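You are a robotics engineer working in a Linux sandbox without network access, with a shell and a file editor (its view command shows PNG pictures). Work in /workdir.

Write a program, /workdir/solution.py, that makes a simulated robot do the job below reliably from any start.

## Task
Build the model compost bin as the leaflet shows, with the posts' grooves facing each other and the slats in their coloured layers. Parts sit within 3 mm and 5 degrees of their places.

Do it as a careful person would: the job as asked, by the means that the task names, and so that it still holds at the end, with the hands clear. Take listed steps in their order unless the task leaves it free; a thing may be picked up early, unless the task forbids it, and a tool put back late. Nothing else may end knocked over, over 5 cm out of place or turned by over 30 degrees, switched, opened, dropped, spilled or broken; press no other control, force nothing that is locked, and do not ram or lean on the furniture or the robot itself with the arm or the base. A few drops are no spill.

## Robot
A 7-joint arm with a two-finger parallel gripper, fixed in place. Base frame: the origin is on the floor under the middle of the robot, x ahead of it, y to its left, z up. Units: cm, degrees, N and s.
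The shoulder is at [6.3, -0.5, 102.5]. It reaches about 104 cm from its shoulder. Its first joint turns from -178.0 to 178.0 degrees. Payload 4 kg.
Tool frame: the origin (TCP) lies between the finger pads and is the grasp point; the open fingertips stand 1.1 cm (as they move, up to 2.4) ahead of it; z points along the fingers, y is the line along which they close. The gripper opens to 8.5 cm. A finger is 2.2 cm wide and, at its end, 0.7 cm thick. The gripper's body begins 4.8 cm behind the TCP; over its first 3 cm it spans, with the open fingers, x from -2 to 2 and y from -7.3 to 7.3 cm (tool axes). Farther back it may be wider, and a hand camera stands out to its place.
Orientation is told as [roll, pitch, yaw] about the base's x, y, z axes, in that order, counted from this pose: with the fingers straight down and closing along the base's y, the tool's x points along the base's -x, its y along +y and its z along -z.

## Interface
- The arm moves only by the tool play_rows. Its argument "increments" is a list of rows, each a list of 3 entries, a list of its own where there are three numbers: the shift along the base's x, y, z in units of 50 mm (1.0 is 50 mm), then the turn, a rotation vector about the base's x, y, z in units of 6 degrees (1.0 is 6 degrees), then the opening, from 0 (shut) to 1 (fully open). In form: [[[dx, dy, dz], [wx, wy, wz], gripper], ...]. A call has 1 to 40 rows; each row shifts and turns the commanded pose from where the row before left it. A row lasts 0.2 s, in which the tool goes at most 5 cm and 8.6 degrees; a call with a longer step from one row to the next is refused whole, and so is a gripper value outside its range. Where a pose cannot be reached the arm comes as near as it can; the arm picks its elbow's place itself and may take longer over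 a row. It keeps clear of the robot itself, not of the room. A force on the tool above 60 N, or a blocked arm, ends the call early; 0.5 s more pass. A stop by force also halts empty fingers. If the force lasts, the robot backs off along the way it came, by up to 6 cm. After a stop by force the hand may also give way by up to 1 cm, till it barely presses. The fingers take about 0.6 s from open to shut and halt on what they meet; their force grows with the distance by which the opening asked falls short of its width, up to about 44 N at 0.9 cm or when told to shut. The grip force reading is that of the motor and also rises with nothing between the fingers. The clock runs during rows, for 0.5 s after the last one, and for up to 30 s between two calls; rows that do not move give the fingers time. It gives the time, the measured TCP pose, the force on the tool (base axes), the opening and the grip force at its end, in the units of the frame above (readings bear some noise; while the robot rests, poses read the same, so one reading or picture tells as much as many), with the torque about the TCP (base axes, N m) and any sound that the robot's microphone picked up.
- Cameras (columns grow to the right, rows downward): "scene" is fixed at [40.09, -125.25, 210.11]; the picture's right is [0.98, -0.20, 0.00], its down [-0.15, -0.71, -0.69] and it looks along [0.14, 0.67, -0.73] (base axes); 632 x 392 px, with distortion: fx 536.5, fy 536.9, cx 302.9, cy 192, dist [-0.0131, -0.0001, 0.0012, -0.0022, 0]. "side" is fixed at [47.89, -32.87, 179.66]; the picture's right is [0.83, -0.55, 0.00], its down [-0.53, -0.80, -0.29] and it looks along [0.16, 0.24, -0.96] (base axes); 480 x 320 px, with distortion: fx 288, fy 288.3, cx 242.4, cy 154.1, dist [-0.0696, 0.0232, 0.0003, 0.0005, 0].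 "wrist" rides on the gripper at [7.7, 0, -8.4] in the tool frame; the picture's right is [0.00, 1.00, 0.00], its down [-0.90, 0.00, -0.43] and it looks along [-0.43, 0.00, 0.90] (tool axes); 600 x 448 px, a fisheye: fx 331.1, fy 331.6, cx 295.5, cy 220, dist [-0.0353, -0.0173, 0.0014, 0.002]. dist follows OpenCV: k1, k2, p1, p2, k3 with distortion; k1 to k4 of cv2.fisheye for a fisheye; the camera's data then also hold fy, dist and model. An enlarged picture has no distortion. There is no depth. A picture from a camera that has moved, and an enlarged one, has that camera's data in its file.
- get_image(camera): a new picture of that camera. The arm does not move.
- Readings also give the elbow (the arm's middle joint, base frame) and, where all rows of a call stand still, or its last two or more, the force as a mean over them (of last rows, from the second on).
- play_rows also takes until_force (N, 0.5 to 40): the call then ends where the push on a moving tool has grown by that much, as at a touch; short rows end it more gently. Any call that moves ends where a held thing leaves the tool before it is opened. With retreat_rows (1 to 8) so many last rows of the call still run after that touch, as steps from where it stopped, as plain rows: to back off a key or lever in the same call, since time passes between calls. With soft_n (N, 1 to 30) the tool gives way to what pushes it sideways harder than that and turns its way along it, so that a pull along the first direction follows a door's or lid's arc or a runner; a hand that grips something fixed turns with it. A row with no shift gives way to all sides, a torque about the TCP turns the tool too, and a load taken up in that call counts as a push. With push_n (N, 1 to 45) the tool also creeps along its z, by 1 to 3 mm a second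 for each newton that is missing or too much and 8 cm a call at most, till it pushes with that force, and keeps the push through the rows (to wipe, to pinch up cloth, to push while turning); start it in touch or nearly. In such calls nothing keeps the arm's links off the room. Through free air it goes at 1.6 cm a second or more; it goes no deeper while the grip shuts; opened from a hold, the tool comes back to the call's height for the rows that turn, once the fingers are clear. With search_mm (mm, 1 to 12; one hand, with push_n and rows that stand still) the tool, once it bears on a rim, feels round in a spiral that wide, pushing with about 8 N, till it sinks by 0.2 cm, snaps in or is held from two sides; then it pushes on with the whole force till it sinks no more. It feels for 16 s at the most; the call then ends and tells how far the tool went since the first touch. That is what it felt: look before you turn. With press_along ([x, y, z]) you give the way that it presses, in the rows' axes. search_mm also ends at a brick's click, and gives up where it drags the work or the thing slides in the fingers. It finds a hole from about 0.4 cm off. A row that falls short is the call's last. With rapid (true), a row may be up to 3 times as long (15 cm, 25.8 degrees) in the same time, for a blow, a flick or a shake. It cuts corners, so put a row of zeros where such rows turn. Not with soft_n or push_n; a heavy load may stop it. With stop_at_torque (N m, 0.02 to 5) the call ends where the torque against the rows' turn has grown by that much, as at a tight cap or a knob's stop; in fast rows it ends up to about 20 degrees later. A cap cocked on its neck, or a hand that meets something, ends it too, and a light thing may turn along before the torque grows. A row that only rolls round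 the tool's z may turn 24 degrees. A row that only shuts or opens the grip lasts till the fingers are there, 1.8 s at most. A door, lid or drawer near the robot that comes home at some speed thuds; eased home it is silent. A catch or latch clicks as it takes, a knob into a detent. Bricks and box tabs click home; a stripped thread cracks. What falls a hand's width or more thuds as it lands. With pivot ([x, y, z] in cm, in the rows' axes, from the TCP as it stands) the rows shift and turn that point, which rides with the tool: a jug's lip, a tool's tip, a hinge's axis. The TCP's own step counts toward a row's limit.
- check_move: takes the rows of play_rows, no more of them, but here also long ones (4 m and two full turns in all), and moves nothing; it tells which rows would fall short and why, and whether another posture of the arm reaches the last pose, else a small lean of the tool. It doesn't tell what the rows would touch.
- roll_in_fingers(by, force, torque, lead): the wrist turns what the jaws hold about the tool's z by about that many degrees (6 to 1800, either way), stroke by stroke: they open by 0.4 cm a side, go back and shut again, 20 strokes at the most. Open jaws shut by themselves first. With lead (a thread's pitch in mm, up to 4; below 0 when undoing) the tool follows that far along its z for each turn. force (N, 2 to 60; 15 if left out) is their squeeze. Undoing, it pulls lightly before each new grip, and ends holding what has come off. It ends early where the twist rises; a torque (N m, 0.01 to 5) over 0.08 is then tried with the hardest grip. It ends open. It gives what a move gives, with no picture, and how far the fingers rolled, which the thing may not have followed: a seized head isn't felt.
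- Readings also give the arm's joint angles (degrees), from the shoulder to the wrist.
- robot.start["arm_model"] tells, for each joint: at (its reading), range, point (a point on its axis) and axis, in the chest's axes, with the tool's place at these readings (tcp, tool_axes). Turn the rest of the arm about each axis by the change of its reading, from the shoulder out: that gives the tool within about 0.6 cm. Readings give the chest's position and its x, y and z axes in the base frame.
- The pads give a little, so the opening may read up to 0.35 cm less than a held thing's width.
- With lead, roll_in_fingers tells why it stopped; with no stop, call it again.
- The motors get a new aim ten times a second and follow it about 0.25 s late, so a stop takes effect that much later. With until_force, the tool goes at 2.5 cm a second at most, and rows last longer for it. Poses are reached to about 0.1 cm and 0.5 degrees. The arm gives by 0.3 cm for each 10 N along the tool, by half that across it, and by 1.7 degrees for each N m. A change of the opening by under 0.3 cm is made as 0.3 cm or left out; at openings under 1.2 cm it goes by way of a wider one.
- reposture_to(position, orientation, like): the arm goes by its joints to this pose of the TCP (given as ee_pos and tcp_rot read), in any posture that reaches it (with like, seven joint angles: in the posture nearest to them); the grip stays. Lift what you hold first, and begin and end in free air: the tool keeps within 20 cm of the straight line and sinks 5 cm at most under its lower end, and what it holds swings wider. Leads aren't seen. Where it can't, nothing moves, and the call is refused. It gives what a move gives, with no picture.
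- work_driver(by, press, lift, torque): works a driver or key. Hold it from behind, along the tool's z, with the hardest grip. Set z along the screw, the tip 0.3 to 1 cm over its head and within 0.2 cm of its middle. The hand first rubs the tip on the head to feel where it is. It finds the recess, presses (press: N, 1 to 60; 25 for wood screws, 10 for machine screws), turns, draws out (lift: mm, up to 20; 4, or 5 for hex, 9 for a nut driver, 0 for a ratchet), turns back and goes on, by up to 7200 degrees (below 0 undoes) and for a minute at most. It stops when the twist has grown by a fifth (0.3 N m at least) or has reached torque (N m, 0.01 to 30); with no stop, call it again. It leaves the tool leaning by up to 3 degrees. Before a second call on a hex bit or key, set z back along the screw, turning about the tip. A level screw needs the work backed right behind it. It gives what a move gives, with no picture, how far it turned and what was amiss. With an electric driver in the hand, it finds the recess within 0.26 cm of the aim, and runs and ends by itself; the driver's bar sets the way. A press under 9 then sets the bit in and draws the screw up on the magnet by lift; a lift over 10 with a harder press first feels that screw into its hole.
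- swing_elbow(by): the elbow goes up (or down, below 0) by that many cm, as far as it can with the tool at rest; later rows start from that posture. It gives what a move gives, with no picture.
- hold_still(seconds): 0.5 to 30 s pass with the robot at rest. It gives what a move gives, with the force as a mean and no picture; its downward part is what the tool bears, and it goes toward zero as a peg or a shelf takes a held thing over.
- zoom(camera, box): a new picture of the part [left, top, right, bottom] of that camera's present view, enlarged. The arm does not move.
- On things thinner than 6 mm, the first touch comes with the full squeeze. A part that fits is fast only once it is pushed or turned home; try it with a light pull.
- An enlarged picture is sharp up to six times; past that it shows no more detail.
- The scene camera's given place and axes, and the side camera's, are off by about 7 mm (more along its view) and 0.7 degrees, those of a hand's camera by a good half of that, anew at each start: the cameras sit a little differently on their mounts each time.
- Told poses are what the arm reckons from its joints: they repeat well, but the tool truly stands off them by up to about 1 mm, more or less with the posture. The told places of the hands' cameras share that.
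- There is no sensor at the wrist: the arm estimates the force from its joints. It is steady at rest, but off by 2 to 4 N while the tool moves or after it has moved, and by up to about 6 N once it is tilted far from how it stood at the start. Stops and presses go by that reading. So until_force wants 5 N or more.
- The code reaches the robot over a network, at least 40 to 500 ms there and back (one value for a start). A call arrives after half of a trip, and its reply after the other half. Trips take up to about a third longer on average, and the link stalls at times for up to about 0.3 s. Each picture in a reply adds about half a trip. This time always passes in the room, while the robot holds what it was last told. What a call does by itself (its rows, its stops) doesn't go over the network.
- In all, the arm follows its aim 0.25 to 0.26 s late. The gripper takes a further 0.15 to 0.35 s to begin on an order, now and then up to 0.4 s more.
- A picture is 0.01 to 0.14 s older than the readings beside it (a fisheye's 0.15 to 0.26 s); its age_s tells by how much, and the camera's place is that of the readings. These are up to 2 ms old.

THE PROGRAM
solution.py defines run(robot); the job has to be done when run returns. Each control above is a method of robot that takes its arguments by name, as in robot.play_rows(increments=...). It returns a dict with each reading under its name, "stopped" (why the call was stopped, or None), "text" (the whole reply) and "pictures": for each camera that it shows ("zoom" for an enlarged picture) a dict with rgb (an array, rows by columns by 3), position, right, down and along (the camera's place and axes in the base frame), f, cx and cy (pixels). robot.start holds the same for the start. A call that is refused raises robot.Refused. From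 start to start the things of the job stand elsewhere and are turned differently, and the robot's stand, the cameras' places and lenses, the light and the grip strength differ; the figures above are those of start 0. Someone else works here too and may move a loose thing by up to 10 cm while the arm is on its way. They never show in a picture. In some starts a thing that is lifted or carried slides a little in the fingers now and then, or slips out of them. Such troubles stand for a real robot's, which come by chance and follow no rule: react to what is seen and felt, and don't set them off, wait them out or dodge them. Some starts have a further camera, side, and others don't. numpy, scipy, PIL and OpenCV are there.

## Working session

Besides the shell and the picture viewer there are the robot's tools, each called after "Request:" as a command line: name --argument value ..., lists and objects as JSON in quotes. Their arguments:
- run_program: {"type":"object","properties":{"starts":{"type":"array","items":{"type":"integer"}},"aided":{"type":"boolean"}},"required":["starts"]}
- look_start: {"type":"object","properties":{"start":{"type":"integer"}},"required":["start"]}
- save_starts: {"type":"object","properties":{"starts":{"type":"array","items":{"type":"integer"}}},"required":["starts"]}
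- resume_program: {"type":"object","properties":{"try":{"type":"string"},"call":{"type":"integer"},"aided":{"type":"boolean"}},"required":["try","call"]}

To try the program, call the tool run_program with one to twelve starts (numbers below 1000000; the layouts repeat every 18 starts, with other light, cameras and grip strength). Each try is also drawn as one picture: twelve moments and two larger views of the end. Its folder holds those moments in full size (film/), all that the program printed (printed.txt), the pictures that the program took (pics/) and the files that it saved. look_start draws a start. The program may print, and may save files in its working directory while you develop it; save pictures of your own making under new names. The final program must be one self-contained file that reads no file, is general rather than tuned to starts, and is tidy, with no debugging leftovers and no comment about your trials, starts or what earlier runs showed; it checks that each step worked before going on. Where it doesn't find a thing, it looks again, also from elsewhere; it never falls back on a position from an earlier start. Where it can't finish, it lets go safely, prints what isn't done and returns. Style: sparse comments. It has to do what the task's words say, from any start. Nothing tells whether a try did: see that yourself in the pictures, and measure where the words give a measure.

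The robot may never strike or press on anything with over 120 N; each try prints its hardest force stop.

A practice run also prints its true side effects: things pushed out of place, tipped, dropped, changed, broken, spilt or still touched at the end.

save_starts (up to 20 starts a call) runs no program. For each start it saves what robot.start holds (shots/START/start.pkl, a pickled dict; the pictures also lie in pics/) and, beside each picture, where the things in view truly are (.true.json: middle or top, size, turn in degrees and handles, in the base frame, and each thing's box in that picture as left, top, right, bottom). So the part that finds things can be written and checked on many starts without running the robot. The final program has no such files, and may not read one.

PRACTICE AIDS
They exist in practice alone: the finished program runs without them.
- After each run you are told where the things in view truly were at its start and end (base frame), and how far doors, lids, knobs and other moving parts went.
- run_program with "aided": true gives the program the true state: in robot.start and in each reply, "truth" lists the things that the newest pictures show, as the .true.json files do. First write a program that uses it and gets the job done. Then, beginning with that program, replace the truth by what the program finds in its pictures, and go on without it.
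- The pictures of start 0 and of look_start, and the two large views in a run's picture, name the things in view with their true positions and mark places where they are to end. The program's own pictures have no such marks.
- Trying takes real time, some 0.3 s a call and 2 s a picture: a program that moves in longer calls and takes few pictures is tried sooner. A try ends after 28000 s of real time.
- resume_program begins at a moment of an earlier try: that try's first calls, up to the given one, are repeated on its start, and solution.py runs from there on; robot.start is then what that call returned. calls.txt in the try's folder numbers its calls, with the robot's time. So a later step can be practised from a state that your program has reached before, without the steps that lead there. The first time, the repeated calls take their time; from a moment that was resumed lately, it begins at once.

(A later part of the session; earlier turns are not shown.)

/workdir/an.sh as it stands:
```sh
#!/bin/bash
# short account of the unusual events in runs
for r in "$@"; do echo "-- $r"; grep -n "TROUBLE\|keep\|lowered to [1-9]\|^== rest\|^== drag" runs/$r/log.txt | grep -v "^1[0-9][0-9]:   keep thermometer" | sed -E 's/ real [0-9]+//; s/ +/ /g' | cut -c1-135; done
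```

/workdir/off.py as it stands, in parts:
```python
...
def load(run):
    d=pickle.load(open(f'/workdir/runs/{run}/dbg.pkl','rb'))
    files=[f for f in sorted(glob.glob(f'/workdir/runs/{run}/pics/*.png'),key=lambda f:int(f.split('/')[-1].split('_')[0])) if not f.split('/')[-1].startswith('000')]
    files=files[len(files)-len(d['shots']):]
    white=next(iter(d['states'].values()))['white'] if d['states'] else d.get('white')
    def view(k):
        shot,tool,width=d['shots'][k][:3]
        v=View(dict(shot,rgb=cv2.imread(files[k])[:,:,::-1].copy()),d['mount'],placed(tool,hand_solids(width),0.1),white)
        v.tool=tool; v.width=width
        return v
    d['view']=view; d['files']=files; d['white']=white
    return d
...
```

Request:
run_program --starts '[80,81,82,85,88,89,90,91,92,93,94,95]'

```text
start 80: the program ran to its end; ended at 1348 s after 672 calls; force stops 0; side effects: none; picture: runs/028_start80/film.png
truly, at the start (base frame, cm): compost bin base middle [51.7, 0.2, 75.1], turned 9.0 degrees; brown slat middle [62.9, 20.6, 76.0], turned -90.0 degrees; brown slat middle [67.9, 20.6, 76.0], turned -90.0 degrees; brown slat middle [42.9, 20.8, 76.0], turned -90.0 degrees; brown slat middle [47.9, 20.7, 76.0], turned -90.0 degrees; green slat middle [48.0, 36.4, 76.0], turned -90.0 degrees; green slat middle [53.0, 36.4, 76.0], turned -90.0 degrees; green slat middle [58.0, 36.3, 76.0], turned -90.0 degrees; green slat middle [57.9, 20.6, 76.0], turned -90.0 degrees; yellow slat middle [43.0, 36.5, 76.0], turned -90.0 degrees; yellow slat middle [68.0, 36.3, 76.0], turned -90.0 degrees; yellow slat middle [52.9, 20.7, 76.0], turned -90.0 degrees; yellow slat middle [63.0, 36.3, 76.0], turned -90.0 degrees; grooved post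 middle [42.9, -17.0, 79.9], turned -2.0 degrees; grooved post middle [42.7, -23.8, 79.9], turned -92.0 degrees; grooved post middle [42.4, -30.6, 79.9], turned 178.0 degrees
truly, at the end (base frame, cm): compost bin base middle [51.7, 0.2, 75.1], turned 9.0 degrees; brown slat middle [58.6, 1.3, 77.8], turned -81.0 degrees; brown slat middle [44.8, -1.0, 77.8], turned 99.0 degrees; brown slat middle [50.6, 7.1, 77.8], turned -171.0 degrees; brown slat middle [52.8, -6.7, 77.8], turned -171.0 degrees; green slat middle [50.6, 7.1, 81.0], turned -171.0 degrees; green slat middle [58.6, 1.4, 81.0], turned 99.0 degrees; green slat middle [44.8, -0.9, 81.0], turned -81.0 degrees; green slat middle [52.8, -6.7, 81.0], turned -171.0 degrees; yellow slat middle [44.7, -1.0, 84.2], turned 99.0 degrees; yellow slat middle [52.8, -6.7, 84.2], turned -171.0 degrees; yellow slat middle [58.6, 1.3, 84.2], turned 99.0 degrees; yellow slat middle [50.5, 7.1, 84.2], turned 10.0 degrees; grooved post middle [43.7, 6.0, 80.3], turned -81.0 degrees; grooved post middle [59.7, -5.6, 80.3], turned 99.0 degrees; grooved post middle [57.5, 8.2, 80.3], turned -171.0 degrees
trouble: the hand met something on the way to the lid
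built 19 real 2387 s waiting 2101 sim 1347.9 pics 141

start 81: the program ran to its end; ended at 1255 s after 625 calls; force stops 0; side effects: none; picture: runs/028_start81/film.png
truly, at the start (base frame, cm): compost bin base middle [55.1, -9.7, 75.1], turned -97.0 degrees; brown slat middle [63.5, 10.9, 76.0], turned -90.0 degrees; brown slat middle [68.5, 10.9, 76.0], turned -90.0 degrees; brown slat middle [43.5, 10.9, 76.0], turned -90.0 degrees; brown slat middle [48.5, 10.9, 76.0], turned -90.0 degrees; green slat middle [48.5, 26.6, 76.0], turned -90.0 degrees; green slat middle [53.5, 26.6, 76.0], turned -90.0 degrees; green slat middle [58.5, 26.6, 76.0], turned -90.0 degrees; green slat middle [58.5, 10.9, 76.0], turned -90.0 degrees; yellow slat middle [43.5, 26.6, 76.0], turned -90.0 degrees; yellow slat middle [68.5, 26.6, 76.0], turned -90.0 degrees; yellow slat middle [53.5, 10.9, 76.0], turned -90.0 degrees; yellow slat middle [63.5, 26.6, 76.0], turned -90.0 degrees; grooved post middle [43.0, -26.6, 79.9], turned -2.0 degrees; grooved post middle [42.8, -33.4, 79.9], turned -92.0 degrees; grooved post middle [42.6, -40.2, 79.9], turned 178.0 degrees
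truly, at the end (base frame, cm): compost bin base middle [55.1, -9.7, 75.1], turned -97.0 degrees; brown slat middle [48.2, -8.8, 77.8], turned -97.0 degrees; brown slat middle [62.1, -10.5, 77.8], turned -97.0 degrees; brown slat middle [54.3, -16.6, 77.8], turned -7.0 degrees; brown slat middle [55.9, -2.7, 77.8], turned 173.0 degrees; green slat middle [54.4, -16.6, 81.0], turned -7.0 degrees; green slat middle [62.1, -10.5, 81.0], turned 83.0 degrees; green slat middle [48.2, -8.8, 81.0], turned 83.0 degrees; green slat middle [56.0, -2.7, 81.0], turned -7.0 degrees; yellow slat middle [55.9, -2.7, 84.2], turned -6.0 degrees; yellow slat middle [48.2, -8.8, 84.2], turned -96.0 degrees; yellow slat middle [54.3, -16.6, 84.2], turned -7.0 degrees; yellow slat middle [62.1, -10.5, 84.2], turned 83.0 degrees; grooved post middle [49.0, -1.9, 80.3], turned -97.0 degrees; grooved post middle [61.3, -17.4, 80.3], turned 83.0 degrees; grooved post middle [47.4, -15.8, 80.3], turned -7.0 degrees
built 19 real 2198 s waiting 1963 sim 1255.0 pics 126

start 82: the program ran to its end; ended at 1394 s after 672 calls; force stops 0; side effects: none; picture: runs/028_start82/film.png
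truly, at the start (base frame, cm): compost bin base middle [57.2, -15.8, 75.1], turned -92.0 degrees; brown slat middle [62.3, 5.2, 76.0], turned -92.0 degrees; brown slat middle [67.3, 5.0, 76.0], turned -92.0 degrees; brown slat middle [42.3, 5.8, 76.0], turned -92.0 degrees; brown slat middle [47.3, 5.6, 76.0], turned -92.0 degrees; green slat middle [47.7, 21.3, 76.0], turned -92.0 degrees; green slat middle [52.7, 21.2, 76.0], turned -92.0 degrees; green slat middle [57.7, 21.0, 76.0], turned -92.0 degrees; green slat middle [57.3, 5.3, 76.0], turned -92.0 degrees; yellow slat middle [42.7, 21.5, 76.0], turned -92.0 degrees; yellow slat middle [67.7, 20.7, 76.0], turned -92.0 degrees; yellow slat middle [52.3, 5.5, 76.0], turned -92.0 degrees; yellow slat middle [62.7, 20.9, 76.0], turned -92.0 degrees; grooved post middle [44.3, -32.9, 79.9], turned -2.0 degrees; grooved post middle [44.1, -39.7, 79.9], turned -92.0 degrees; grooved post middle [43.9, -46.5, 79.9], turned 178.0 degrees
truly, at the end (base frame, cm): compost bin base middle [57.2, -15.8, 75.1], turned -92.0 degrees; brown slat middle [64.3, -16.1, 77.8], turned -92.0 degrees; brown slat middle [50.3, -15.7, 77.8], turned -92.0 degrees; brown slat middle [57.4, -8.9, 77.8], turned 178.0 degrees; brown slat middle [57.1, -22.8, 77.8], turned -2.0 degrees; green slat middle [57.4, -8.9, 81.0], turned -2.0 degrees; green slat middle [57.0, -22.9, 81.0], turned 178.0 degrees; green slat middle [50.3, -15.7, 81.0], turned 88.0 degrees; green slat middle [64.3, -16.1, 81.0], turned -92.0 degrees; yellow slat middle [57.4, -8.9, 84.2], turned -2.0 degrees; yellow slat middle [57.0, -22.8, 84.2], turned 178.0 degrees; yellow slat middle [64.2, -16.0, 84.2], turned -92.0 degrees; yellow slat middle [50.2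, -15.7, 84.2], turned -92.0 degrees; grooved post middle [50.0, -22.6, 80.3], turned -2.0 degrees; grooved post middle [50.5, -8.6, 80.3], turned -92.0 degrees; grooved post middle [64.5, -9.1, 80.3], turned 178.0 degrees
built 19 real 2331 s waiting 2094 sim 1393.5 pics 137

start 85: the program ran to its end; ended at 1411 s after 638 calls; force stops 0; side effects: none; picture: runs/028_start85/film.png
truly, at the start (base frame, cm): compost bin base middle [55.1, -4.0, 75.1], turned -90.0 degrees; brown slat middle [63.5, 15.9, 76.0], turned -90.0 degrees; brown slat middle [68.5, 15.9, 76.0], turned -90.0 degrees; brown slat middle [43.5, 15.9, 76.0], turned -90.0 degrees; brown slat middle [48.5, 15.9, 76.0], turned -90.0 degrees; green slat middle [48.5, 31.6, 76.0], turned -90.0 degrees; green slat middle [53.5, 31.6, 76.0], turned -90.0 degrees; green slat middle [58.5, 31.6, 76.0], turned -90.0 degrees; green slat middle [58.5, 15.9, 76.0], turned -90.0 degrees; yellow slat middle [43.5, 31.6, 76.0], turned -90.0 degrees; yellow slat middle [68.5, 31.6, 76.0], turned -90.0 degrees; yellow slat middle [53.5, 15.9, 76.0], turned -90.0 degrees; yellow slat middle [63.5, 31.6, 76.0], turned -90.0 degrees; grooved post middle [44.0, -22.4, 79.9], turned -3.0 degrees; grooved post middle [43.6, -29.2, 79.9], turned -93.0 degrees; grooved post middle [43.3, -36.0, 79.9], turned 177.0 degrees
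truly, at the end (base frame, cm): compost bin base middle [55.1, -4.0, 75.1], turned -90.0 degrees; brown slat middle [48.1, -4.1, 77.8], turned -90.0 degrees; brown slat middle [62.1, -4.0, 77.8], turned -90.0 degrees; brown slat middle [55.2, -11.0, 77.8], turned 0.0 degrees; brown slat middle [55.0, 3.0, 77.8], turned -180.0 degrees; green slat middle [55.1, -11.0, 81.0], turned 0.0 degrees; green slat middle [62.1, -4.0, 81.0], turned -90.0 degrees; green slat middle [48.0, -4.1, 81.0], turned 90.0 degrees; green slat middle [55.0, 3.0, 81.0], turned 0.0 degrees; yellow slat middle [48.1, -4.0, 84.2], turned 90.0 degrees; yellow slat middle [55.1, -11.0, 84.2], turned -180.0 degrees; yellow slat middle [62.1, -4.0, 84.2], turned 90.0 degrees; yellow slat middle [55.1, 3.0, 84.2], turned -180.0 degrees; grooved post middle [48.1, 3.0, 80.3], turned -90.0 degrees; grooved post middle [48.1, -11.1, 80.3], turned 0.0 degrees; grooved post middle [62.0, 3.0, 80.3], turned -180.0 degrees
built 19 real 2395 s waiting 2117 sim 1411.2 pics 132

start 88: the program ran to its end; ended at 1366 s after 636 calls; force stops 0; side effects: none; picture: runs/028_start88/film.png
truly, at the start (base frame, cm): compost bin base middle [54.5, -19.9, 75.1], turned -98.0 degrees; brown slat middle [63.5, 1.0, 76.0], turned -90.0 degrees; brown slat middle [68.5, 1.0, 76.0], turned -90.0 degrees; brown slat middle [43.5, 1.0, 76.0], turned -90.0 degrees; brown slat middle [48.5, 1.0, 76.0], turned -90.0 degrees; green slat middle [48.5, 16.7, 76.0], turned -90.0 degrees; green slat middle [53.5, 16.7, 76.0], turned -90.0 degrees; green slat middle [58.5, 16.7, 76.0], turned -90.0 degrees; green slat middle [58.5, 1.0, 76.0], turned -90.0 degrees; yellow slat middle [43.5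, 16.7, 76.0], turned -90.0 degrees; yellow slat middle [68.5, 16.7, 76.0], turned -90.0 degrees; yellow slat middle [53.5, 1.0, 76.0], turned -90.0 degrees; yellow slat middle [63.5, 16.7, 76.0], turned -90.0 degrees; grooved post middle [43.3, -37.7, 79.9], turned 2.0 degrees; grooved post middle [43.5, -44.5, 79.9], turned -88.0 degrees; grooved post middle [43.7, -51.3, 79.9], turned -178.0 degrees
truly, at the end (base frame, cm): compost bin base middle [54.5, -19.9, 75.1], turned -98.0 degrees; brown slat middle [47.6, -18.9, 77.8], turned -98.0 degrees; brown slat middle [61.5, -20.9, 77.8], turned -98.0 degrees; brown slat middle [55.5, -13.0, 77.8], turned 172.0 degrees; brown slat middle [53.6, -26.8, 77.8], turned 172.0 degrees; green slat middle [55.5, -13.0, 81.0], turned -8.0 degrees; green slat middle [53.5, -26.8, 81.0], turned 172.0 degrees; green slat middle [61.4, -20.9, 81.0], turned -98.0 degrees; green slat middle [47.6, -18.9, 81.0], turned -98.0 degrees; yellow slat middle [55.5, -13.0, 84.2], turned -8.0 degrees; yellow slat middle [47.5, -18.9, 84.2], turned 82.0 degrees; yellow slat middle [61.4, -20.9, 84.2], turned -98.0 degrees; yellow slat middle [53.5, -26.9, 84.2], turned -8.0 degrees; grooved post middle [48.6, -12.0, 80.3], turned -98.0 degrees; grooved post middle [46.6, -25.8, 80.3], turned -7.0 degrees; grooved post middle [62.5, -14.0, 80.3], turned 172.0 degrees
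built 19 real 2371 s waiting 2126 sim 1366.2 pics 132

start 89: the program ran to its end; ended at 1198 s after 583 calls; force stops 0; side effects: none; picture: runs/028_start89/film.png
truly, at the start (base frame, cm): compost bin base middle [64.0, -4.0, 75.1], turned -94.0 degrees; brown slat middle [73.5, 16.0, 76.0], turned -90.0 degrees; brown slat middle [78.5, 16.0, 76.0], turned -90.0 degrees; brown slat middle [53.5, 16.0, 76.0], turned -90.0 degrees; brown slat middle [58.5, 16.0, 76.0], turned -90.0 degrees; green slat middle [58.5, 31.7, 76.0], turned -90.0 degrees; green slat middle [63.5, 31.7, 76.0], turned -90.0 degrees; green slat middle [68.5, 31.7, 76.0], turned -90.0 degrees; green slat middle [68.5, 16.0, 76.0], turned -90.0 degrees; yellow slat middle [53.5, 31.7, 76.0], turned -90.0 degrees; yellow slat middle [78.5, 31.7, 76.0], turned -90.0 degrees; yellow slat middle [63.5, 16.0, 76.0], turned -90.0 degrees; yellow slat middle [73.5, 31.7, 76.0], turned -90.0 degrees; grooved post middle [54.5, -22.3, 79.9], turned -2.0 degrees; grooved post middle [54.2, -29.1, 79.9], turned -92.0 degrees; grooved post middle [54.0, -35.9, 79.9], turned 178.0 degrees
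truly, at the end (base frame, cm): compost bin base middle [64.0, -4.0, 75.1], turned -94.0 degrees; brown slat middle [57.1, -3.5, 77.8], turned 86.0 degrees; brown slat middle [71.1, -4.4, 77.8], turned -94.0 degrees; brown slat middle [64.6, 3.0, 77.8], turned -4.0 degrees; brown slat middle [63.6, -10.9, 77.8], turned -4.0 degrees; green slat middle [63.6, -10.9, 81.0], turned -4.0 degrees; green slat middle [57.0, -3.4, 81.0], turned 86.0 degrees; green slat middle [71.1, -4.4, 81.0], turned -94.0 degrees; green slat middle [64.5, 3.0, 81.0], turned -4.0 degrees; yellow slat middle [63.6, -10.9, 84.2], turned -4.0 degrees; yellow slat middle [57.1, -3.4, 84.2], turned 86.0 degrees; yellow slat middle [64.5, 3.1, 84.2], turned 176.0 degrees; yellow slat middle [71.0, -4.4, 84.2], turned -94.0 degrees; grooved post middle [57.5, 3.5, 80.3], turned -94.0 degrees; grooved post middle [71.5, 2.5, 80.3], turned 176.0 degrees; grooved post middle [56.6, -10.5, 80.3], turned -4.0 degrees
built 19 real 2155 s waiting 1916 sim 1198.1 pics 120

start 90: the program ran to its end; ended at 1168 s after 582 calls; force stops 0; side effects: none; picture: runs/028_start90/film.png
truly, at the start (base frame, cm): compost bin base middle [64.1, -9.5, 75.1], turned -94.0 degrees; brown slat middle [73.5, 10.9, 76.0], turned -90.0 degrees; brown slat middle [78.5, 10.9, 76.0], turned -90.0 degrees; brown slat middle [53.5, 10.9, 76.0], turned -90.0 degrees; brown slat middle [58.5, 10.9, 76.0], turned -90.0 degrees; green slat middle [58.5, 26.6, 76.0], turned -90.0 degrees; green slat middle [63.5, 26.6, 76.0], turned -90.0 degrees; green slat middle [68.5, 26.6, 76.0], turned -90.0 degrees; green slat middle [68.5, 10.9, 76.0], turned -90.0 degrees; yellow slat middle [53.5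, 26.6, 76.0], turned -90.0 degrees; yellow slat middle [78.5, 26.6, 76.0], turned -90.0 degrees; yellow slat middle [63.5, 10.9, 76.0], turned -90.0 degrees; yellow slat middle [73.5, 26.6, 76.0], turned -90.0 degrees; grooved post middle [53.0, -26.0, 79.9], turned -3.0 degrees; grooved post middle [52.7, -32.8, 79.9], turned -93.0 degrees; grooved post middle [52.3, -39.6, 79.9], turned 177.0 degrees
truly, at the end (base frame, cm): compost bin base middle [64.1, -9.5, 75.1], turned -94.0 degrees; brown slat middle [63.7, -16.4, 77.8], turned 177.0 degrees; brown slat middle [57.1, -9.1, 77.8], turned -94.0 degrees; brown slat middle [64.5, -2.5, 77.8], turned 177.0 degrees; brown slat middle [71.1, -9.9, 77.8], turned -94.0 degrees; green slat middle [64.5, -2.5, 81.0], turned -3.0 degrees; green slat middle [71.1, -9.9, 81.0], turned -94.0 degrees; green slat middle [57.1, -9.1, 81.0], turned -94.0 degrees; green slat middle [63.6, -16.5, 81.0], turned -4.0 degrees; yellow slat middle [64.5, -2.5, 84.2], turned -3.0 degrees; yellow slat middle [57.1, -9.1, 84.2], turned 86.0 degrees; yellow slat middle [63.6, -16.4, 84.2], turned -4.0 degrees; yellow slat middle [71.1, -9.9, 84.2], turned 86.0 degrees; grooved post middle [57.5, -2.1, 80.3], turned -94.0 degrees; grooved post middle [70.7, -16.9, 80.3], turned 86.0 degrees; grooved post middle [71.5, -2.9, 80.3], turned 177.0 degrees
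built 19 real 2106 s waiting 1863 sim 1167.8 pics 117

start 91: the program ran to its end; ended at 1555 s after 746 calls; force stops 0; side effects: none; picture: runs/028_start91/film.png
truly, at the start (base frame, cm): compost bin base middle [63.2, -10.7, 75.1], turned -90.0 degrees; brown slat middle [68.5, 11.0, 76.0], turned -90.0 degrees; brown slat middle [73.5, 11.0, 76.0], turned -90.0 degrees; brown slat middle [48.5, 11.0, 76.0], turned -90.0 degrees; brown slat middle [53.5, 11.0, 76.0], turned -90.0 degrees; green slat middle [53.5, 26.7, 76.0], turned -90.0 degrees; green slat middle [58.5, 26.7, 76.0], turned -90.0 degrees; green slat middle [63.5, 26.7, 76.0], turned -90.0 degrees; green slat middle [63.5, 11.0, 76.0], turned -90.0 degrees; yellow slat middle [48.5, 26.7, 76.0], turned -90.0 degrees; yellow slat middle [73.5, 26.7, 76.0], turned -90.0 degrees; yellow slat middle [58.5, 11.0, 76.0], turned -90.0 degrees; yellow slat middle [68.5, 26.7, 76.0], turned -90.0 degrees; grooved post middle [48.8, -26.4, 79.9], turned -6.0 degrees; grooved post middle [48.1, -33.2, 79.9], turned -96.0 degrees; grooved post middle [47.3, -39.9, 79.9], turned 174.0 degrees
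truly, at the end (base frame, cm): compost bin base middle [63.2, -10.7, 75.1], turned -90.0 degrees; brown slat middle [56.3, -10.8, 77.8], turned 90.0 degrees; brown slat middle [70.3, -10.7, 77.8], turned 90.0 degrees; brown slat middle [63.3, -3.7, 77.8], turned -180.0 degrees; brown slat middle [63.4, -17.8, 77.8], turned 0.0 degrees; green slat middle [63.3, -3.8, 81.0], turned 1.0 degrees; green slat middle [70.3, -10.7, 81.0], turned -90.0 degrees; green slat middle [56.3, -10.8, 81.0], turned 90.0 degrees; green slat middle [63.3, -17.8, 81.0], turned 0.0 degrees; yellow slat middle [56.3, -10.7, 84.2], turned -90.0 degrees; yellow slat middle [63.3, -17.7, 84.2], turned -180.0 degrees; yellow slat middle [63.3, -3.8, 84.2], turned 0.0 degrees; yellow slat middle [70.3, -10.8, 84.2], turned -90.0 degrees; grooved post middle [56.3, -17.8, 80.3], turned 0.0 degrees; grooved post middle [56.2, -3.8, 80.3], turned -89.0 degrees; grooved post middle [70.3, -17.7, 80.3], turned 90.0 degrees
trouble: a part slipped out of the fingers
trouble: a part slipped out of the fingers
built 19 real 2608 s waiting 2319 sim 1554.8 pics 154

start 92: the program ran to its end; ended at 1655 s after 665 calls; force stops 0; side effects: none; picture: runs/028_start92/film.png
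truly, at the start (base frame, cm): compost bin base middle [58.7, -4.3, 75.1], turned -89.0 degrees; brown slat middle [68.5, 16.0, 76.0], turned -90.0 degrees; brown slat middle [73.5, 16.0, 76.0], turned -90.0 degrees; brown slat middle [48.5, 16.0, 76.0], turned -90.0 degrees; brown slat middle [53.5, 16.0, 76.0], turned -90.0 degrees; green slat middle [53.5, 31.7, 76.0], turned -90.0 degrees; green slat middle [58.5, 31.7, 76.0], turned -90.0 degrees; green slat middle [63.5, 31.7, 76.0], turned -90.0 degrees; green slat middle [63.5, 16.0, 76.0], turned -90.0 degrees; yellow slat middle [48.5, 31.7, 76.0], turned -90.0 degrees; yellow slat middle [73.5, 31.7, 76.0], turned -90.0 degrees; yellow slat middle [58.5, 16.0, 76.0], turned -90.0 degrees; yellow slat middle [68.5, 31.7, 76.0], turned -90.0 degrees; grooved post middle [45.7, -22.7, 79.9], turned 0.0 degrees; grooved post middle [45.7, -29.5, 79.9], turned -90.0 degrees; grooved post middle [45.7, -36.3, 79.9], turned 180.0 degrees
truly, at the end (base frame, cm): compost bin base middle [58.7, -4.4, 75.1], turned -89.0 degrees; brown slat middle [51.7, -4.5, 77.8], turned -89.0 degrees; brown slat middle [65.8, -4.3, 77.8], turned 91.0 degrees; brown slat middle [58.7, 2.6, 77.8], turned -179.0 degrees; green slat middle [58.7, 2.6, 81.0], turned 1.0 degrees; green slat middle [65.8, -4.3, 81.0], turned -90.0 degrees; green slat middle [51.8, -4.5, 81.0], turned 91.0 degrees; green slat middle [58.8, -11.3, 81.0], turned 1.0 degrees; yellow slat middle [58.6, 2.6, 84.2], turned -179.0 degrees; yellow slat middle [51.7, -4.5, 84.2], turned -89.0 degrees; yellow slat middle [65.7, -4.3, 84.2], turned 90.0 degrees; yellow slat middle [58.8, -11.4, 84.2], turned -179.0 degrees; grooved post middle [65.7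, 2.7, 80.3], turned -179.0 degrees; grooved post middle [51.7, 2.5, 80.3], turned -89.0 degrees; grooved post middle [51.8, -11.5, 80.3], turned 1.0 degrees; grooved post middle [65.8, -11.3, 80.3], turned 91.0 degrees
trouble: a part slipped out of the fingers
trouble: a part slipped out of the fingers
trouble: a part slipped out of the fingers
built 19 real 2515 s waiting 2318 sim 1654.3 pics 137

start 93: the program ran to its end; ended at 1299 s after 637 calls; force stops 0; side effects: none; picture: runs/028_start93/film.png
truly, at the start (base frame, cm): compost bin base middle [56.6, -9.7, 75.1], turned 90.0 degrees; brown slat middle [68.5, 10.9, 76.0], turned -90.0 degrees; brown slat middle [73.5, 10.9, 76.0], turned -90.0 degrees; brown slat middle [48.5, 10.9, 76.0], turned -90.0 degrees; brown slat middle [53.5, 10.9, 76.0], turned -90.0 degrees; green slat middle [53.5, 26.6, 76.0], turned -90.0 degrees; green slat middle [58.5, 26.6, 76.0], turned -90.0 degrees; green slat middle [63.5, 26.6, 76.0], turned -90.0 degrees; green slat middle [63.5, 10.9, 76.0], turned -90.0 degrees; yellow slat middle [48.5, 26.6, 76.0], turned -90.0 degrees; yellow slat middle [73.5, 26.6, 76.0], turned -90.0 degrees; yellow slat middle [58.5, 10.9, 76.0], turned -90.0 degrees; yellow slat middle [68.5, 26.6, 76.0], turned -90.0 degrees; grooved post middle [48.4, -27.2, 79.9], turned -4.0 degrees; grooved post middle [48.0, -34.0, 79.9], turned -94.0 degrees; grooved post middle [47.5, -40.8, 79.9], turned 176.0 degrees
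truly, at the end (base frame, cm): compost bin base middle [56.6, -9.7, 75.1], turned 90.0 degrees; brown slat middle [63.6, -9.6, 77.8], turned -90.0 degrees; brown slat middle [49.6, -9.7, 77.8], turned 90.0 degrees; brown slat middle [56.6, -2.7, 77.8], turned -179.0 degrees; brown slat middle [56.6, -16.6, 77.8], turned 1.0 degrees; green slat middle [56.6, -16.7, 81.0], turned -180.0 degrees; green slat middle [56.6, -2.7, 81.0], turned -180.0 degrees; green slat middle [49.6, -9.7, 81.0], turned 91.0 degrees; green slat middle [63.6, -9.6, 81.0], turned 90.0 degrees; yellow slat middle [56.5, -2.7, 84.2], turned -180.0 degrees; yellow slat middle [63.6, -9.6, 84.2], turned -90.0 degrees; yellow slat middle [49.5, -9.7, 84.2], turned -90.0 degrees; yellow slat middle [56.6, -16.6, 84.2], turned 0.0 degrees; grooved post middle [63.6, -2.6, 80.3], turned -179.0 degrees; grooved post middle [49.5, -2.7, 80.3], turned -90.0 degrees; grooved post middle [49.6, -16.7, 80.3], turned 0.0 degrees
trouble: a part slipped out of the fingers
built 19 real 2186 s waiting 2031 sim 1299.3 pics 129

start 94: the program ran to its end; ended at 1360 s after 627 calls; force stops 0; side effects: none; picture: runs/028_start94/film.png
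truly, at the start (base frame, cm): compost bin base middle [53.7, -14.7, 75.1], turned -93.0 degrees; brown slat middle [63.5, 5.9, 76.0], turned -90.0 degrees; brown slat middle [68.5, 5.9, 76.0], turned -90.0 degrees; brown slat middle [43.5, 5.9, 76.0], turned -90.0 degrees; brown slat middle [48.5, 5.9, 76.0], turned -90.0 degrees; green slat middle [48.5, 21.6, 76.0], turned -90.0 degrees; green slat middle [53.5, 21.6, 76.0], turned -90.0 degrees; green slat middle [58.5, 21.6, 76.0], turned -90.0 degrees; green slat middle [58.5, 5.9, 76.0], turned -90.0 degrees; yellow slat middle [43.5, 21.6, 76.0], turned -90.0 degrees; yellow slat middle [68.5, 21.6, 76.0], turned -90.0 degrees; yellow slat middle [53.5, 5.9, 76.0], turned -90.0 degrees; yellow slat middle [63.5, 21.6, 76.0], turned -90.0 degrees; grooved post middle [41.9, -31.9, 79.9], turned -2.0 degrees; grooved post middle [41.6, -38.7, 79.9], turned -92.0 degrees; grooved post middle [41.4, -45.5, 79.9], turned 178.0 degrees
truly, at the end (base frame, cm): compost bin base middle [53.7, -14.7, 75.1], turned -93.0 degrees; brown slat middle [60.7, -15.1, 77.8], turned 87.0 degrees; brown slat middle [46.7, -14.3, 77.8], turned -93.0 degrees; brown slat middle [54.1, -7.8, 77.8], turned -3.0 degrees; brown slat middle [53.3, -21.7, 77.8], turned -3.0 degrees; green slat middle [54.1, -7.8, 81.0], turned -3.0 degrees; green slat middle [53.3, -21.7, 81.0], turned 177.0 degrees; green slat middle [46.7, -14.3, 81.0], turned 87.0 degrees; green slat middle [60.7, -15.1, 81.0], turned 87.0 degrees; yellow slat middle [46.7, -14.4, 84.2], turned -93.0 degrees; yellow slat middle [60.7, -15.1, 84.2], turned -93.0 degrees; yellow slat middle [53.3, -21.7, 84.2], turned -3.0 degrees; yellow slat middle [54.1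, -7.8, 84.2], turned 177.0 degrees; grooved post middle [46.3, -21.4, 80.3], turned -3.0 degrees; grooved post middle [47.0, -7.4, 80.3], turned -93.0 degrees; grooved post middle [61.1, -8.2, 80.3], turned 177.0 degrees
built 19 real 2339 s waiting 2057 sim 1359.5 pics 126

start 95: the program ran to its end; ended at 1221 s after 595 calls; force stops 0; side effects: none; picture: runs/028_start95/film.png
truly, at the start (base frame, cm): compost bin base middle [57.1, 0.0, 75.1], turned -89.0 degrees; brown slat middle [63.5, 21.0, 76.0], turned -90.0 degrees; brown slat middle [68.5, 21.0, 76.0], turned -90.0 degrees; brown slat middle [43.5, 21.0, 76.0], turned -90.0 degrees; brown slat middle [48.5, 21.0, 76.0], turned -90.0 degrees; green slat middle [48.5, 36.7, 76.0], turned -90.0 degrees; green slat middle [53.5, 36.7, 76.0], turned -90.0 degrees; green slat middle [58.5, 36.7, 76.0], turned -90.0 degrees; green slat middle [58.5, 21.0, 76.0], turned -90.0 degrees; yellow slat middle [43.5, 36.7, 76.0], turned -90.0 degrees; yellow slat middle [68.5, 36.7, 76.0], turned -90.0 degrees; yellow slat middle [53.5, 21.0, 76.0], turned -90.0 degrees; yellow slat middle [63.5, 36.7, 76.0], turned -90.0 degrees; grooved post middle [41.9, -16.3, 79.9], turned -3.0 degrees; grooved post middle [41.5, -23.1, 79.9], turned -93.0 degrees; grooved post middle [41.1, -29.9, 79.9], turned 177.0 degrees
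truly, at the end (base frame, cm): compost bin base middle [57.1, 0.0, 75.1], turned -89.0 degrees; brown slat middle [50.1, -0.1, 77.8], turned 91.0 degrees; brown slat middle [64.1, 0.1, 77.8], turned -89.0 degrees; brown slat middle [57.2, -7.0, 77.8], turned -179.0 degrees; brown slat middle [57.1, 7.0, 77.8], turned -180.0 degrees; green slat middle [57.2, -7.0, 81.0], turned 1.0 degrees; green slat middle [64.1, 0.1, 81.0], turned -89.0 degrees; green slat middle [50.2, 0.0, 81.0], turned -89.0 degrees; green slat middle [57.1, 7.0, 81.0], turned 0.0 degrees; yellow slat middle [64.1, 0.1, 84.2], turned 91.0 degrees; yellow slat middle [57.0, 7.0, 84.2], turned -179.0 degrees; yellow slat middle [57.2, -7.0, 84.2], turned 0.0 degrees; yellow slat middle [50.1, 0.0, 84.2], turned -89.0 degrees; grooved post middle [50.1, 6.9, 80.3], turned -89.0 degrees; grooved post middle [64.1, 7.1, 80.3], turned -179.0 degrees; grooved post middle [64.2, -6.9, 80.3], turned 91.0 degrees
built 19 real 2161 s waiting 1915 sim 1221.2 pics 118
```

```bash
cd /workdir && ./an.sh $(ls runs | grep ^028) ; grep -c squared runs/028*/log.txt | tr '\n' ' '; grep -B14 -A22 "TROUBLE the hand met" runs/028_start80/log.txt | sed -E 's/ +/ /g' | cut -c1-200; ls runs/028_start80/film | tail -4
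```

```text
-- 028_start80
628:TROUBLE the hand met something on the way to the lid t 1107.5 call 555 [ 59.45 -33.98 85.26]
636: keep lid 0.90 gap -0.04 [ 54.38 -35.89 76.78] [-0.01 -1. 0. ] [-0. 0. 1.] 
661:== rest z76 [ 54.78 -39.47] thermometer [ 61.05 -20.93 76.51] z76 cost 17.0 leans 6 6 w 0.4 [-2.09 0. -3.21] t 1203.9 call 609
673: keep thermometer 0.71 gap 0.01 [ 56.7 -38.1 76.35] [-0.21 -0.1 -0.97] [-0.87 -0.43 0.23] 
-- 028_start81
608:== rest z76 [ 55.39 -45.49] thermometer [ 60.98 -26.44 77.04] z92 cost 21.7 leans -10 6 w 0.4 [-2.39 0. -5.56] t 1127.9 call 568
618: keep thermometer 0.72 gap 0.02 [ 53.42 -47.49 76.47] [ 0.07 0.22 -0.97] [0.31 0.92 0.23] 
-- 028_start82
170:== rest z76 [ 48.66 -43.7 ] thermometer [ 62.6 -30.7 75.95] z92 cost 13.3 leans -10 16 w 0.4 [-2.09 0. -1.41] t 189.9 call 78
-- 028_start85
537: keep yellow slat 0.83 gap -0.81 [ 54.9 -11.06 84.3 ] [-1. -0. -0.] [-0. 0.02 1. ] 
645:== rest z76 [ 55.98 -41.48] thermometer [ 57.36 -20.51 75.91] z91 cost 13.9 leans 17 32 w 3.6 [-1.22 0. 0.2 ] t 1268.1 call 577
655: keep thermometer 0.77 gap 0.06 [ 54.6 -43.76 76.49] [ 0.11 0.21 -0.97] [0.46 0.85 0.23] 
-- 028_start88
645: lowered to 6.92 (0, 0)
654: lowered to 6.91 (0, 0)
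-- 028_start89
-- 028_start90
-- 028_start91
576:TROUBLE a part slipped out of the fingers t 1013.6 call 497 [68.51 26.58 81.23]
584: keep yellow slat 0.90 gap -0.49 [68.37 26.6 76.04] [-0.01 -1. -0. ] [-0.01 -0. 1. ] 
676:TROUBLE a part slipped out of the fingers t 1281.5 call 630 [ 63.76 -30.07 86.97]
679: keep thermometer 0.26 gap -0.31 [ 66.83 -28.96 75.9 ] [ 0.04 0.31 -0.95] [0.11 0.94 0.31] 
682: keep thermometer 0.78 gap 0.04 [ 63.77 -33.62 79.17] [-0.14 -0.99 -0.01] [ 0. 0.01 -1. ] 
683:== rest z100 [ 60.3 -45.35] thermometer [ 63.77 -33.62 79.17] z180 cost 20.2 leans -28 52 w 0.4 [-0.66 -0.38 -3.83] t 1356.8 call 6
695: keep thermometer 0.73 gap 0.04 [ 63.73 -43.62 77.26] [ 0.02 0.03 -1. ] [-0.49 -0.87 -0.03] 
696:== rest z76 [ 60.66 -44.73] thermometer [ 63.73 -43.62 77.26] z92 cost 15.8 leans 16 32 w 3.6 [-1.22 0. 0.2 ] t 1434.5 call 694
705: keep thermometer 0.76 gap 0.05 [ 61.89 -42.45 76.54] [-0.12 -0.19 -0.98] [-0.53 -0.82 0.22] 
-- 028_start92
183:TROUBLE a part slipped out of the fingers t 226.3 call 78 [ 65.57 -28.41 86.02]
213: keep post 0.93 gap -0.04 [ 64.72 -31.75 80.76] [ 0.97 -0.24 0. ] [-0. -0. 1.] 
435:TROUBLE a part slipped out of the fingers t 719.0 call 285 [54.89 13.41 83.51]
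444: keep brown slat 0.71 gap -0.10 [53.71 14.91 76.76] [ 0.19 0.98 -0. ] [-0.01 0. 1. ] 
532:TROUBLE a part slipped out of the fingers t 1008.6 call 401 [58.45 30.28 81.99]
540: keep green slat 0.89 gap -0.62 [58.54 31.39 76.33] [ 0. -1. 0.07] [-0. 0.07 1. ] 
-- 028_start93
551:TROUBLE a part slipped out of the fingers t 979.2 call 479 [68.61 26.58 81.96]
559: keep yellow slat 0.92 gap -0.51 [68.48 26.71 75.98] [-0. 1. -0.] [0.01 0. 1. ] 
-- 028_start94
290: lowered to 1.29 (0, 0)
616:== rest z76 [ 54.06 -48.25] thermometer [ 55.84 -30.53 76.44] z77 cost 12.6 leans 7 8 w 3.6 [-1.28 0. 0.73] t 1210.8 call 565
627: keep thermometer 0.73 gap 0.15 [ 56.27 -46.99 76.56] [-0.19 -0.12 -0.98] [-0.83 -0.51 0.22] 
-- 028_start95
runs/028_start80/log.txt:4 runs/028_start81/log.txt:4 runs/028_start82/log.txt:7 runs/028_start85/log.txt:5 runs/028_start88/log.txt:8 runs/028_start89/log.txt:1 runs/028_start90/log.txt:0 runs/028_start91/log.txt:8 runs/028_start92/log.txt:3 runs/028_start93/log.txt:6 runs/028_start94/log.txt:1 runs/028_start95/log.txt:1  h -0.25 [ 0.07 0.01 0.19 -0.56 -0.03 -0.16] [ 0.8 -1. 1.5] [0.19, 0.08, 0.15]
 lowered to -0.09 (0, 0)
 colour yellow slat 0.92 edges 1.00
 colour yellow slat 0.93 edges 1.00
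 [102] refit yellow slat share 1.00 shot 115 [58.6 1.27 82.73] -81.1 moved [ 0.01 0. 0.15 0.02 0. -0.14]
 adopted ('slat', 1, 2) 0.15 [ 0.01 0. 0.15 0.02 0. -0.14]
== ('lid',) lid [ 59.29 -34.17 76.79] z0 cost 0.1 leans 0 0 w 4.4 [0. 0. 3.33] t 1092.9 real 2031 call 546
 colour lid 0.91 edges 0.99
 colour lid 0.91 edges 0.99
 [103] refit lid share 0.99 shot 116 [ 59.26 -34.16 75.58] 87.8 moved [-0.03 0.01 -0.01 -0.17 0.06 -0.11]
 colour lid 0.90 edges 0.98
 colour lid 0.90 edges 0.98
 [104] refit lid share 0.98 shot 117 [ 59.32 -34.2 75.59] 87.8 moved [ 0.06 -0.03 0.01 -0.02 0.01 -0.03]
 !! t 1104.4 stopped in row 11: the force on the tool changed by as much as was asked; the commanded pose now lies on the row's line, as far along as the tool got []
TROUBLE the hand met something on the way to the lid t 1107.5 call 555 [ 59.45 -33.98 85.26]
 lump lid [ 59.26 -34.16 76.68] shots 117 121 (array([ 55.52, -35.81, 79. ]), array([-0.07, -0.99, -0.07]))
 lump lid [ 55.52 -35.81 76.68] shots 121 125 (array([ 54.33, -35.93, 78.8 ]), array([-0.55, 0.83, -0.03]))
 colour lid 0.92 edges 0.90
 colour lid 0.92 edges 0.90
 colour lid 0.92 edges 0.90
 colour lid 0.63 edges 0.06
 [105] examine lid share 0.90 shot 125 [ 54.38 -35.89 75.58] -90.7 moved [-0.19 0.24 -0.2 -0.58 -0.95 0.77]
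 keep lid 0.90 gap -0.04 [ 54.38 -35.89 76.78] [-0.01 -1. 0. ] [-0. 0. 1.] 
== ('lid',) lid [ 54.38 -35.89 76.78] z0 cost 0.1 leans 0 0 w 4.4 [0. 0. 3.33] t 1153.3 real 2107 call 582
 elbow [-25.1 44.8 31.1 63.7 -21.6 76.8 -7.4]
 colour lid 0.91 edges 0.98
 colour lid 0.91 edges 0.98
 [106] refit lid share 0.98 shot 126 [ 54.39 -35.86 75.57] -90.8 moved [ 0. 0.03 -0.01 0.09 -0.13 -0.06]
 colour lid 0.90 edges 0.95
 colour lid 0.90 edges 0.95
 [107] refit lid share 0.95 shot 127 [ 54.35 -35.87 75.57] -90.8 moved [-0.04 -0. 0.01 0.02 -0.01 -0.03]
 closed 4.4 31.2 [ 1. -2.2 -1.3] [ 0. 0.03 -0.02 -0.35 0.33 -0.01]
 carry 18 heights 3.0 3.1 19.8
 [108] refit tube share 0.75 shot 128 [51.68 0.24 74.75] -143.9 moved [-0.02 0.01 0.01 -0.03 -0.08 0. ]
 tight 0.83 loose 0.83 [-0.01 0.02 -0.02 0.45 -0.24 0.08]
 [109] grip lid share 0.83 shot 129 [ 53.18 -14.11 94.13] 9.0 moved [-0.01 0.02 -0.02 0.45 -0.23 0.08]
 carry 11 heights 13.5 16.9 19.7
08_859s.png
09_1019s.png
10_1190s.png
11_1348s.png
```

```bash
cd /workdir && sed -n 622,680p runs/028_start88/log.txt | grep -v colour | sed -E 's/ +/ /g' | cut -c1-170; sed -n 278,302p runs/028_start94/log.txt | grep -v colour | sed -E 's/ +/ /g' | cut -c1-170; python - <<'E'
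from PIL import Image
import glob
im=Image.open('/workdir/runs/028_start88/film.png'); print(im.size)
E
```

```text
 settled 2 0.035
 h 2.95 [ 0.05 0.04 0.03 0.02 0.22 -0.02] [-1.9 -1.6 -0.9] [0.16, -0.19, 0.11]
 h 1.35 [ 0.01 0.04 0.02 0.02 0.22 -0.02] [-1.7 -0.2 -0.6] [0.12, -0.14, 0.0]
 h -0.25 [ 0.06 -0. 0.25 0.11 0.03 0.03] [-3.2 -3. 2.2] [0.45, -0.25, 0.28]
 lowered to -0.02 (0, 0)
 [106] refit lid share 0.89 shot 121 [ 54.47 -20.03 85.76] 81.8 moved [ 0.06 -0.03 -0.06 0.11 -0.09 0.01]
 adopted ('lid',) 0.11 [ 0.06 -0.03 -0.06 0.11 -0.09 0.01]
== ('thermometer',) thermometer [ 60.25 -40.14 76.45] z77 cost 5.7 leans -5 72 w 3.6 [-1.22 0. 1.7 ] t 1276.4 real 2235 call 591
 [107] refit thermometer share 0.66 shot 122 [ 59.82 -42.62 77.04] -99.4 moved [-0.03 0.02 -0.04 0.12 -0.02 -0.34]
 [108] refit thermometer share 0.68 shot 122 [ 59.83 -42.61 77.03] -99.3 moved [-0.02 0.03 -0.04 0.21 -0.04 -0.25]
 [109] refit thermometer share 0.96 shot 123 [ 59.81 -42.55 76.96] -99.5 moved [-0.01 0.07 -0.07 0.01 -0. -0.04]
 closed 3.56 21.6 [-0.8 -1.6 1.7] [ 0.08 0.07 0. 0.32 0.25 -0.24]
 carry 23 heights 3.0 8.6 20.8
 off [ 0.11 0.02 -0.12] [-0.13 0.19 -0.02] [-74.4 62.6 -51.2 66.9 -25. 85.7 108.7]
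 elbow [-74.6 62.4 -51.3 67.1 -25.1 85.7 108.7]
 [110] refit tube share 0.69 shot 124 [ 54.59 -19.75 74.63] 13.6 moved [ 0.14 0.16 -0.06 -0.14 0.07 0.09]
 [111] refit tube share 0.81 shot 124 [ 54.59 -19.75 74.67] 13.5 moved [ 0.14 0.16 -0.02 -0.11 0.03 0. ]
 tight 0.78 loose 0.86 [-0.12 0.03 0.29 -0.68 -4.31 -0.29]
 [112] grip thermometer share 0.86 shot 125 [ 54.48 -19.89 101.08] 66.2 moved [-0.12 0.03 0.29 -0.68 -4.31 -0.29]
 settled 0 0.050
 h 6.55 [ 0.01 -0.03 0.41 0.11 -0.22 -0.11] [-0.9 0.9 9.5] [-0.5, 0.26, -0.11]
 lowered to 6.92 (0, 0)
 tight 0.87 loose 0.84 [-0. 0. -0.02 -0.03 -0.19 0.28]
 [113] grip thermometer share 0.87 shot 126 [ 54.54 -19.82 100.09] 66.2 moved [-0.03 0.01 0. -0.25 0. 0.44]
 [114] refit tube share 0.64 shot 127 [ 54.6 -19.78 74.57] 13.6 moved [ 0.01 -0.03 -0.06 -0.15 0.06 -0.01]
 [115] refit tube share 0.67 shot 127 [ 54.6 -19.78 74.58] 10.6 moved [ 0.01 -0.03 -0.05 -0.16 0.06 -2.98]
 tight 0.82 loose 0.82 [ 0.01 0.01 0.01 -0.21 -0.02 -0.21]
 [116] grip thermometer share 0.82 shot 128 [ 54.55 -19.81 101.3 ] 66.6 moved [ 0.01 0.01 0.01 -0.21 -0.03 -0.21]
 settled 0 0.036
 h 6.55 [-0. 0. 0.4 0.05 -0.05 -0.11] [-1.8 0.7 9.3] [-0.6, 0.41, -0.2]
 lowered to 6.91 (0, 0)
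 tight 0.77 loose 0.84 [-0.02 -0.01 0.04 0.3 0.03 0.05]
 [117] grip thermometer share 0.84 shot 129 [ 54.54 -19.82 100.05] 66.9 moved [-0.02 -0.01 0.04 0.3 0.03 0.05]
 [118] refit tube share 0.64 shot 130 [ 54.58 -19.81 74.52] 13.6 moved [-0.02 -0.04 -0.05 -0.13 0.05 0. ]
 [119] refit tube share 0.64 shot 130 [ 54.58 -19.81 74.52] 13.5 moved [-0.02 -0.04 -0.05 -0.13 0.05 -0. ]
 tight 0.82 loose 0.82 [-0. 0.02 -0.03 -0.45 -0.02 0.03]
 [120] grip thermometer share 0.82 shot 131 [ 54.55 -19.83 101.26] 66.5 moved [-0.01 0.02 -0.03 -0.48 -0.02 0.04]
 settled 0 0.029
 h 6.55 [ 0.04 0.02 0.1 -0.05 0.2 -0.32] [-1.1 1.9 3. ] [-0.71, 0.41, -0.26]
 h 4.95 [ 0.03 -0.06 0.01 -0.06 0.18 -0.42] [-0.8 1.6 2.2] [-0.56, 0.21, -0.12]
 h 3.35 [ 0.03 -0.07 0.03 -0.06 0.18 -0.42] [-1.4 2. 2.2] [-0.52, 0.31, -0.32]
 h 1.75 [ 0.03 -0.06 0.01 -0.15 0.22 -0.42] [-0.8 2.1 2.7] [-0.74, 0.39, -0.17]
 h -0.25 [ 0.05 -0.06 0.27 0.1 -0.2 -0.38] [-0.5 2. 10.7] [-0.77, 0.4, -0.28]
 lowered to -0.06 (1, 0)
 [121] refit thermometer share 0.95 shot 132 [ 54.54 -19.93 89.2 ] 66.8 moved [-0.05 -0.13 -0.02 0.28 0.04 0.05]
 adopted ('thermometer',) 0.17 [-0.05 -0.13 -0.02 0.28 0.04 0.05]
 [025] refit tube share 0.92 shot 43 [ 50.75 -32.29 74.43] 6.7 moved [-0.04 -0. -0.02 0.12 0.01 2.57]
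 [026] refit tube share 0.91 shot 44 [ 50.72 -32.26 74.4 ] 9.4 moved [-0.02 0.02 -0.03 -0.01 0.02 2.69]
 closed 2.17 28.9 [-0.2 -0.6 0.9] [ 0.08 -0.04 -0.06 -0.02 -0.05 0. ]
 carry 13 heights 3.0 4.0 4.7
 [027] refit hole share 1.00 shot 45 [ 53.72 -14.73 76.21] 83.4 moved [-0.03 -0.03 0. 0. -0. -3.32]
 tight 0.80 loose 0.91 [-0.22 0.03 0.23 0.03 0.59 -0.06]
 [028] grip tube share 0.91 shot 46 [ 56.05 -17.41 78.45] 71.9 moved [-0.22 0.03 0.23 0.03 0.59 -0.06]
 settled 3 0.013
 h 1.05 [ 0.08 -0.08 0.13 0.22 -0.07 0.12] [0.6 0. 4.2] [-0.06, 0.28, -0.21]
 lowered to 1.29 (0, 0)
 tight 0.90 loose 0.87 [ 0.04 -0.02 -0.04 0.02 -0.17 0.04]
 [029] grip tube share 0.90 shot 47 [ 53.75 -14.68 80.03] 68.5 moved [ 0.03 -0.02 -0.03 0.03 -0.12 0.02]
 [030] refit hole share 1.00 shot 48 [ 53.72 -14.74 76.21] 80.1 moved [ 0.01 -0.01 0. 0. -0. -3.31]
 tight 0.89 loose 0.87 [ 0.03 0. -0.08 -0.01 -0.11 -0.01]
 [031] grip tube share 0.89 shot 49 [ 56. -17.51 78.73] 68.5 moved [ 0.01 0. -0.06 -0.01 -0.05 -0. ]
 settled 2 0.006
 h 1.05 [ 0.02 -0.05 -0.03 0.24 0.26 0.22] [0.3 0. 0.8] [-0.11, 0.22, -0.1]
 h -0.25 [ 0.05 -0.08 0.19 0.24 0.26 0.22] [-0.7 -0.9 5.8] [0.05, 0.27, -0.14]
 lowered to -0.01 (0, 0)
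 [032] refit tube share 0.97 shot 50 [ 53.78 -14.76 74.77] 65.1 moved [ 0.05 -0.01 0.05 0.08 -0.09 0.01]
(1280, 1000)
```

```bash
cd /workdir && cat > ends.py <<'E'
import sys,glob,cv2,numpy as np,pickle
from off import *
tiles=[]
for r in sorted(glob.glob('runs/%s_*'%sys.argv[1]),key=lambda s:int(s.split('start')[1])):
    f=sorted(glob.glob(r+'/pics/*.png'),key=lambda f:int(f.split('/')[-1].split('_')[0]))[-1]
    a=cv2.imread(sorted(glob.glob(r+'/film/*.png'))[-1]); b=cv2.resize(cv2.imread(f),(230,230))
    h,w=a.shape[:2]; a=cv2.resize(a[int(h*.15):int(h*.85),int(w*.2):int(w*.85)],(345,230),interpolation=cv2.INTER_CUBIC)
    t=np.hstack([a,b]); cv2.putText(t,r.split('start')[1],(4,20),0,0.7,(255,0,255),2); tiles.append(t)
tiles+=[tiles[0]*0]*(-len(tiles)%3)
cv2.imwrite('view/ends.png',np.vstack([np.hstack(tiles[k:k+3]) for k in range(0,len(tiles),3)]))
E
python ends.py 028
```

```text
(no output)
```

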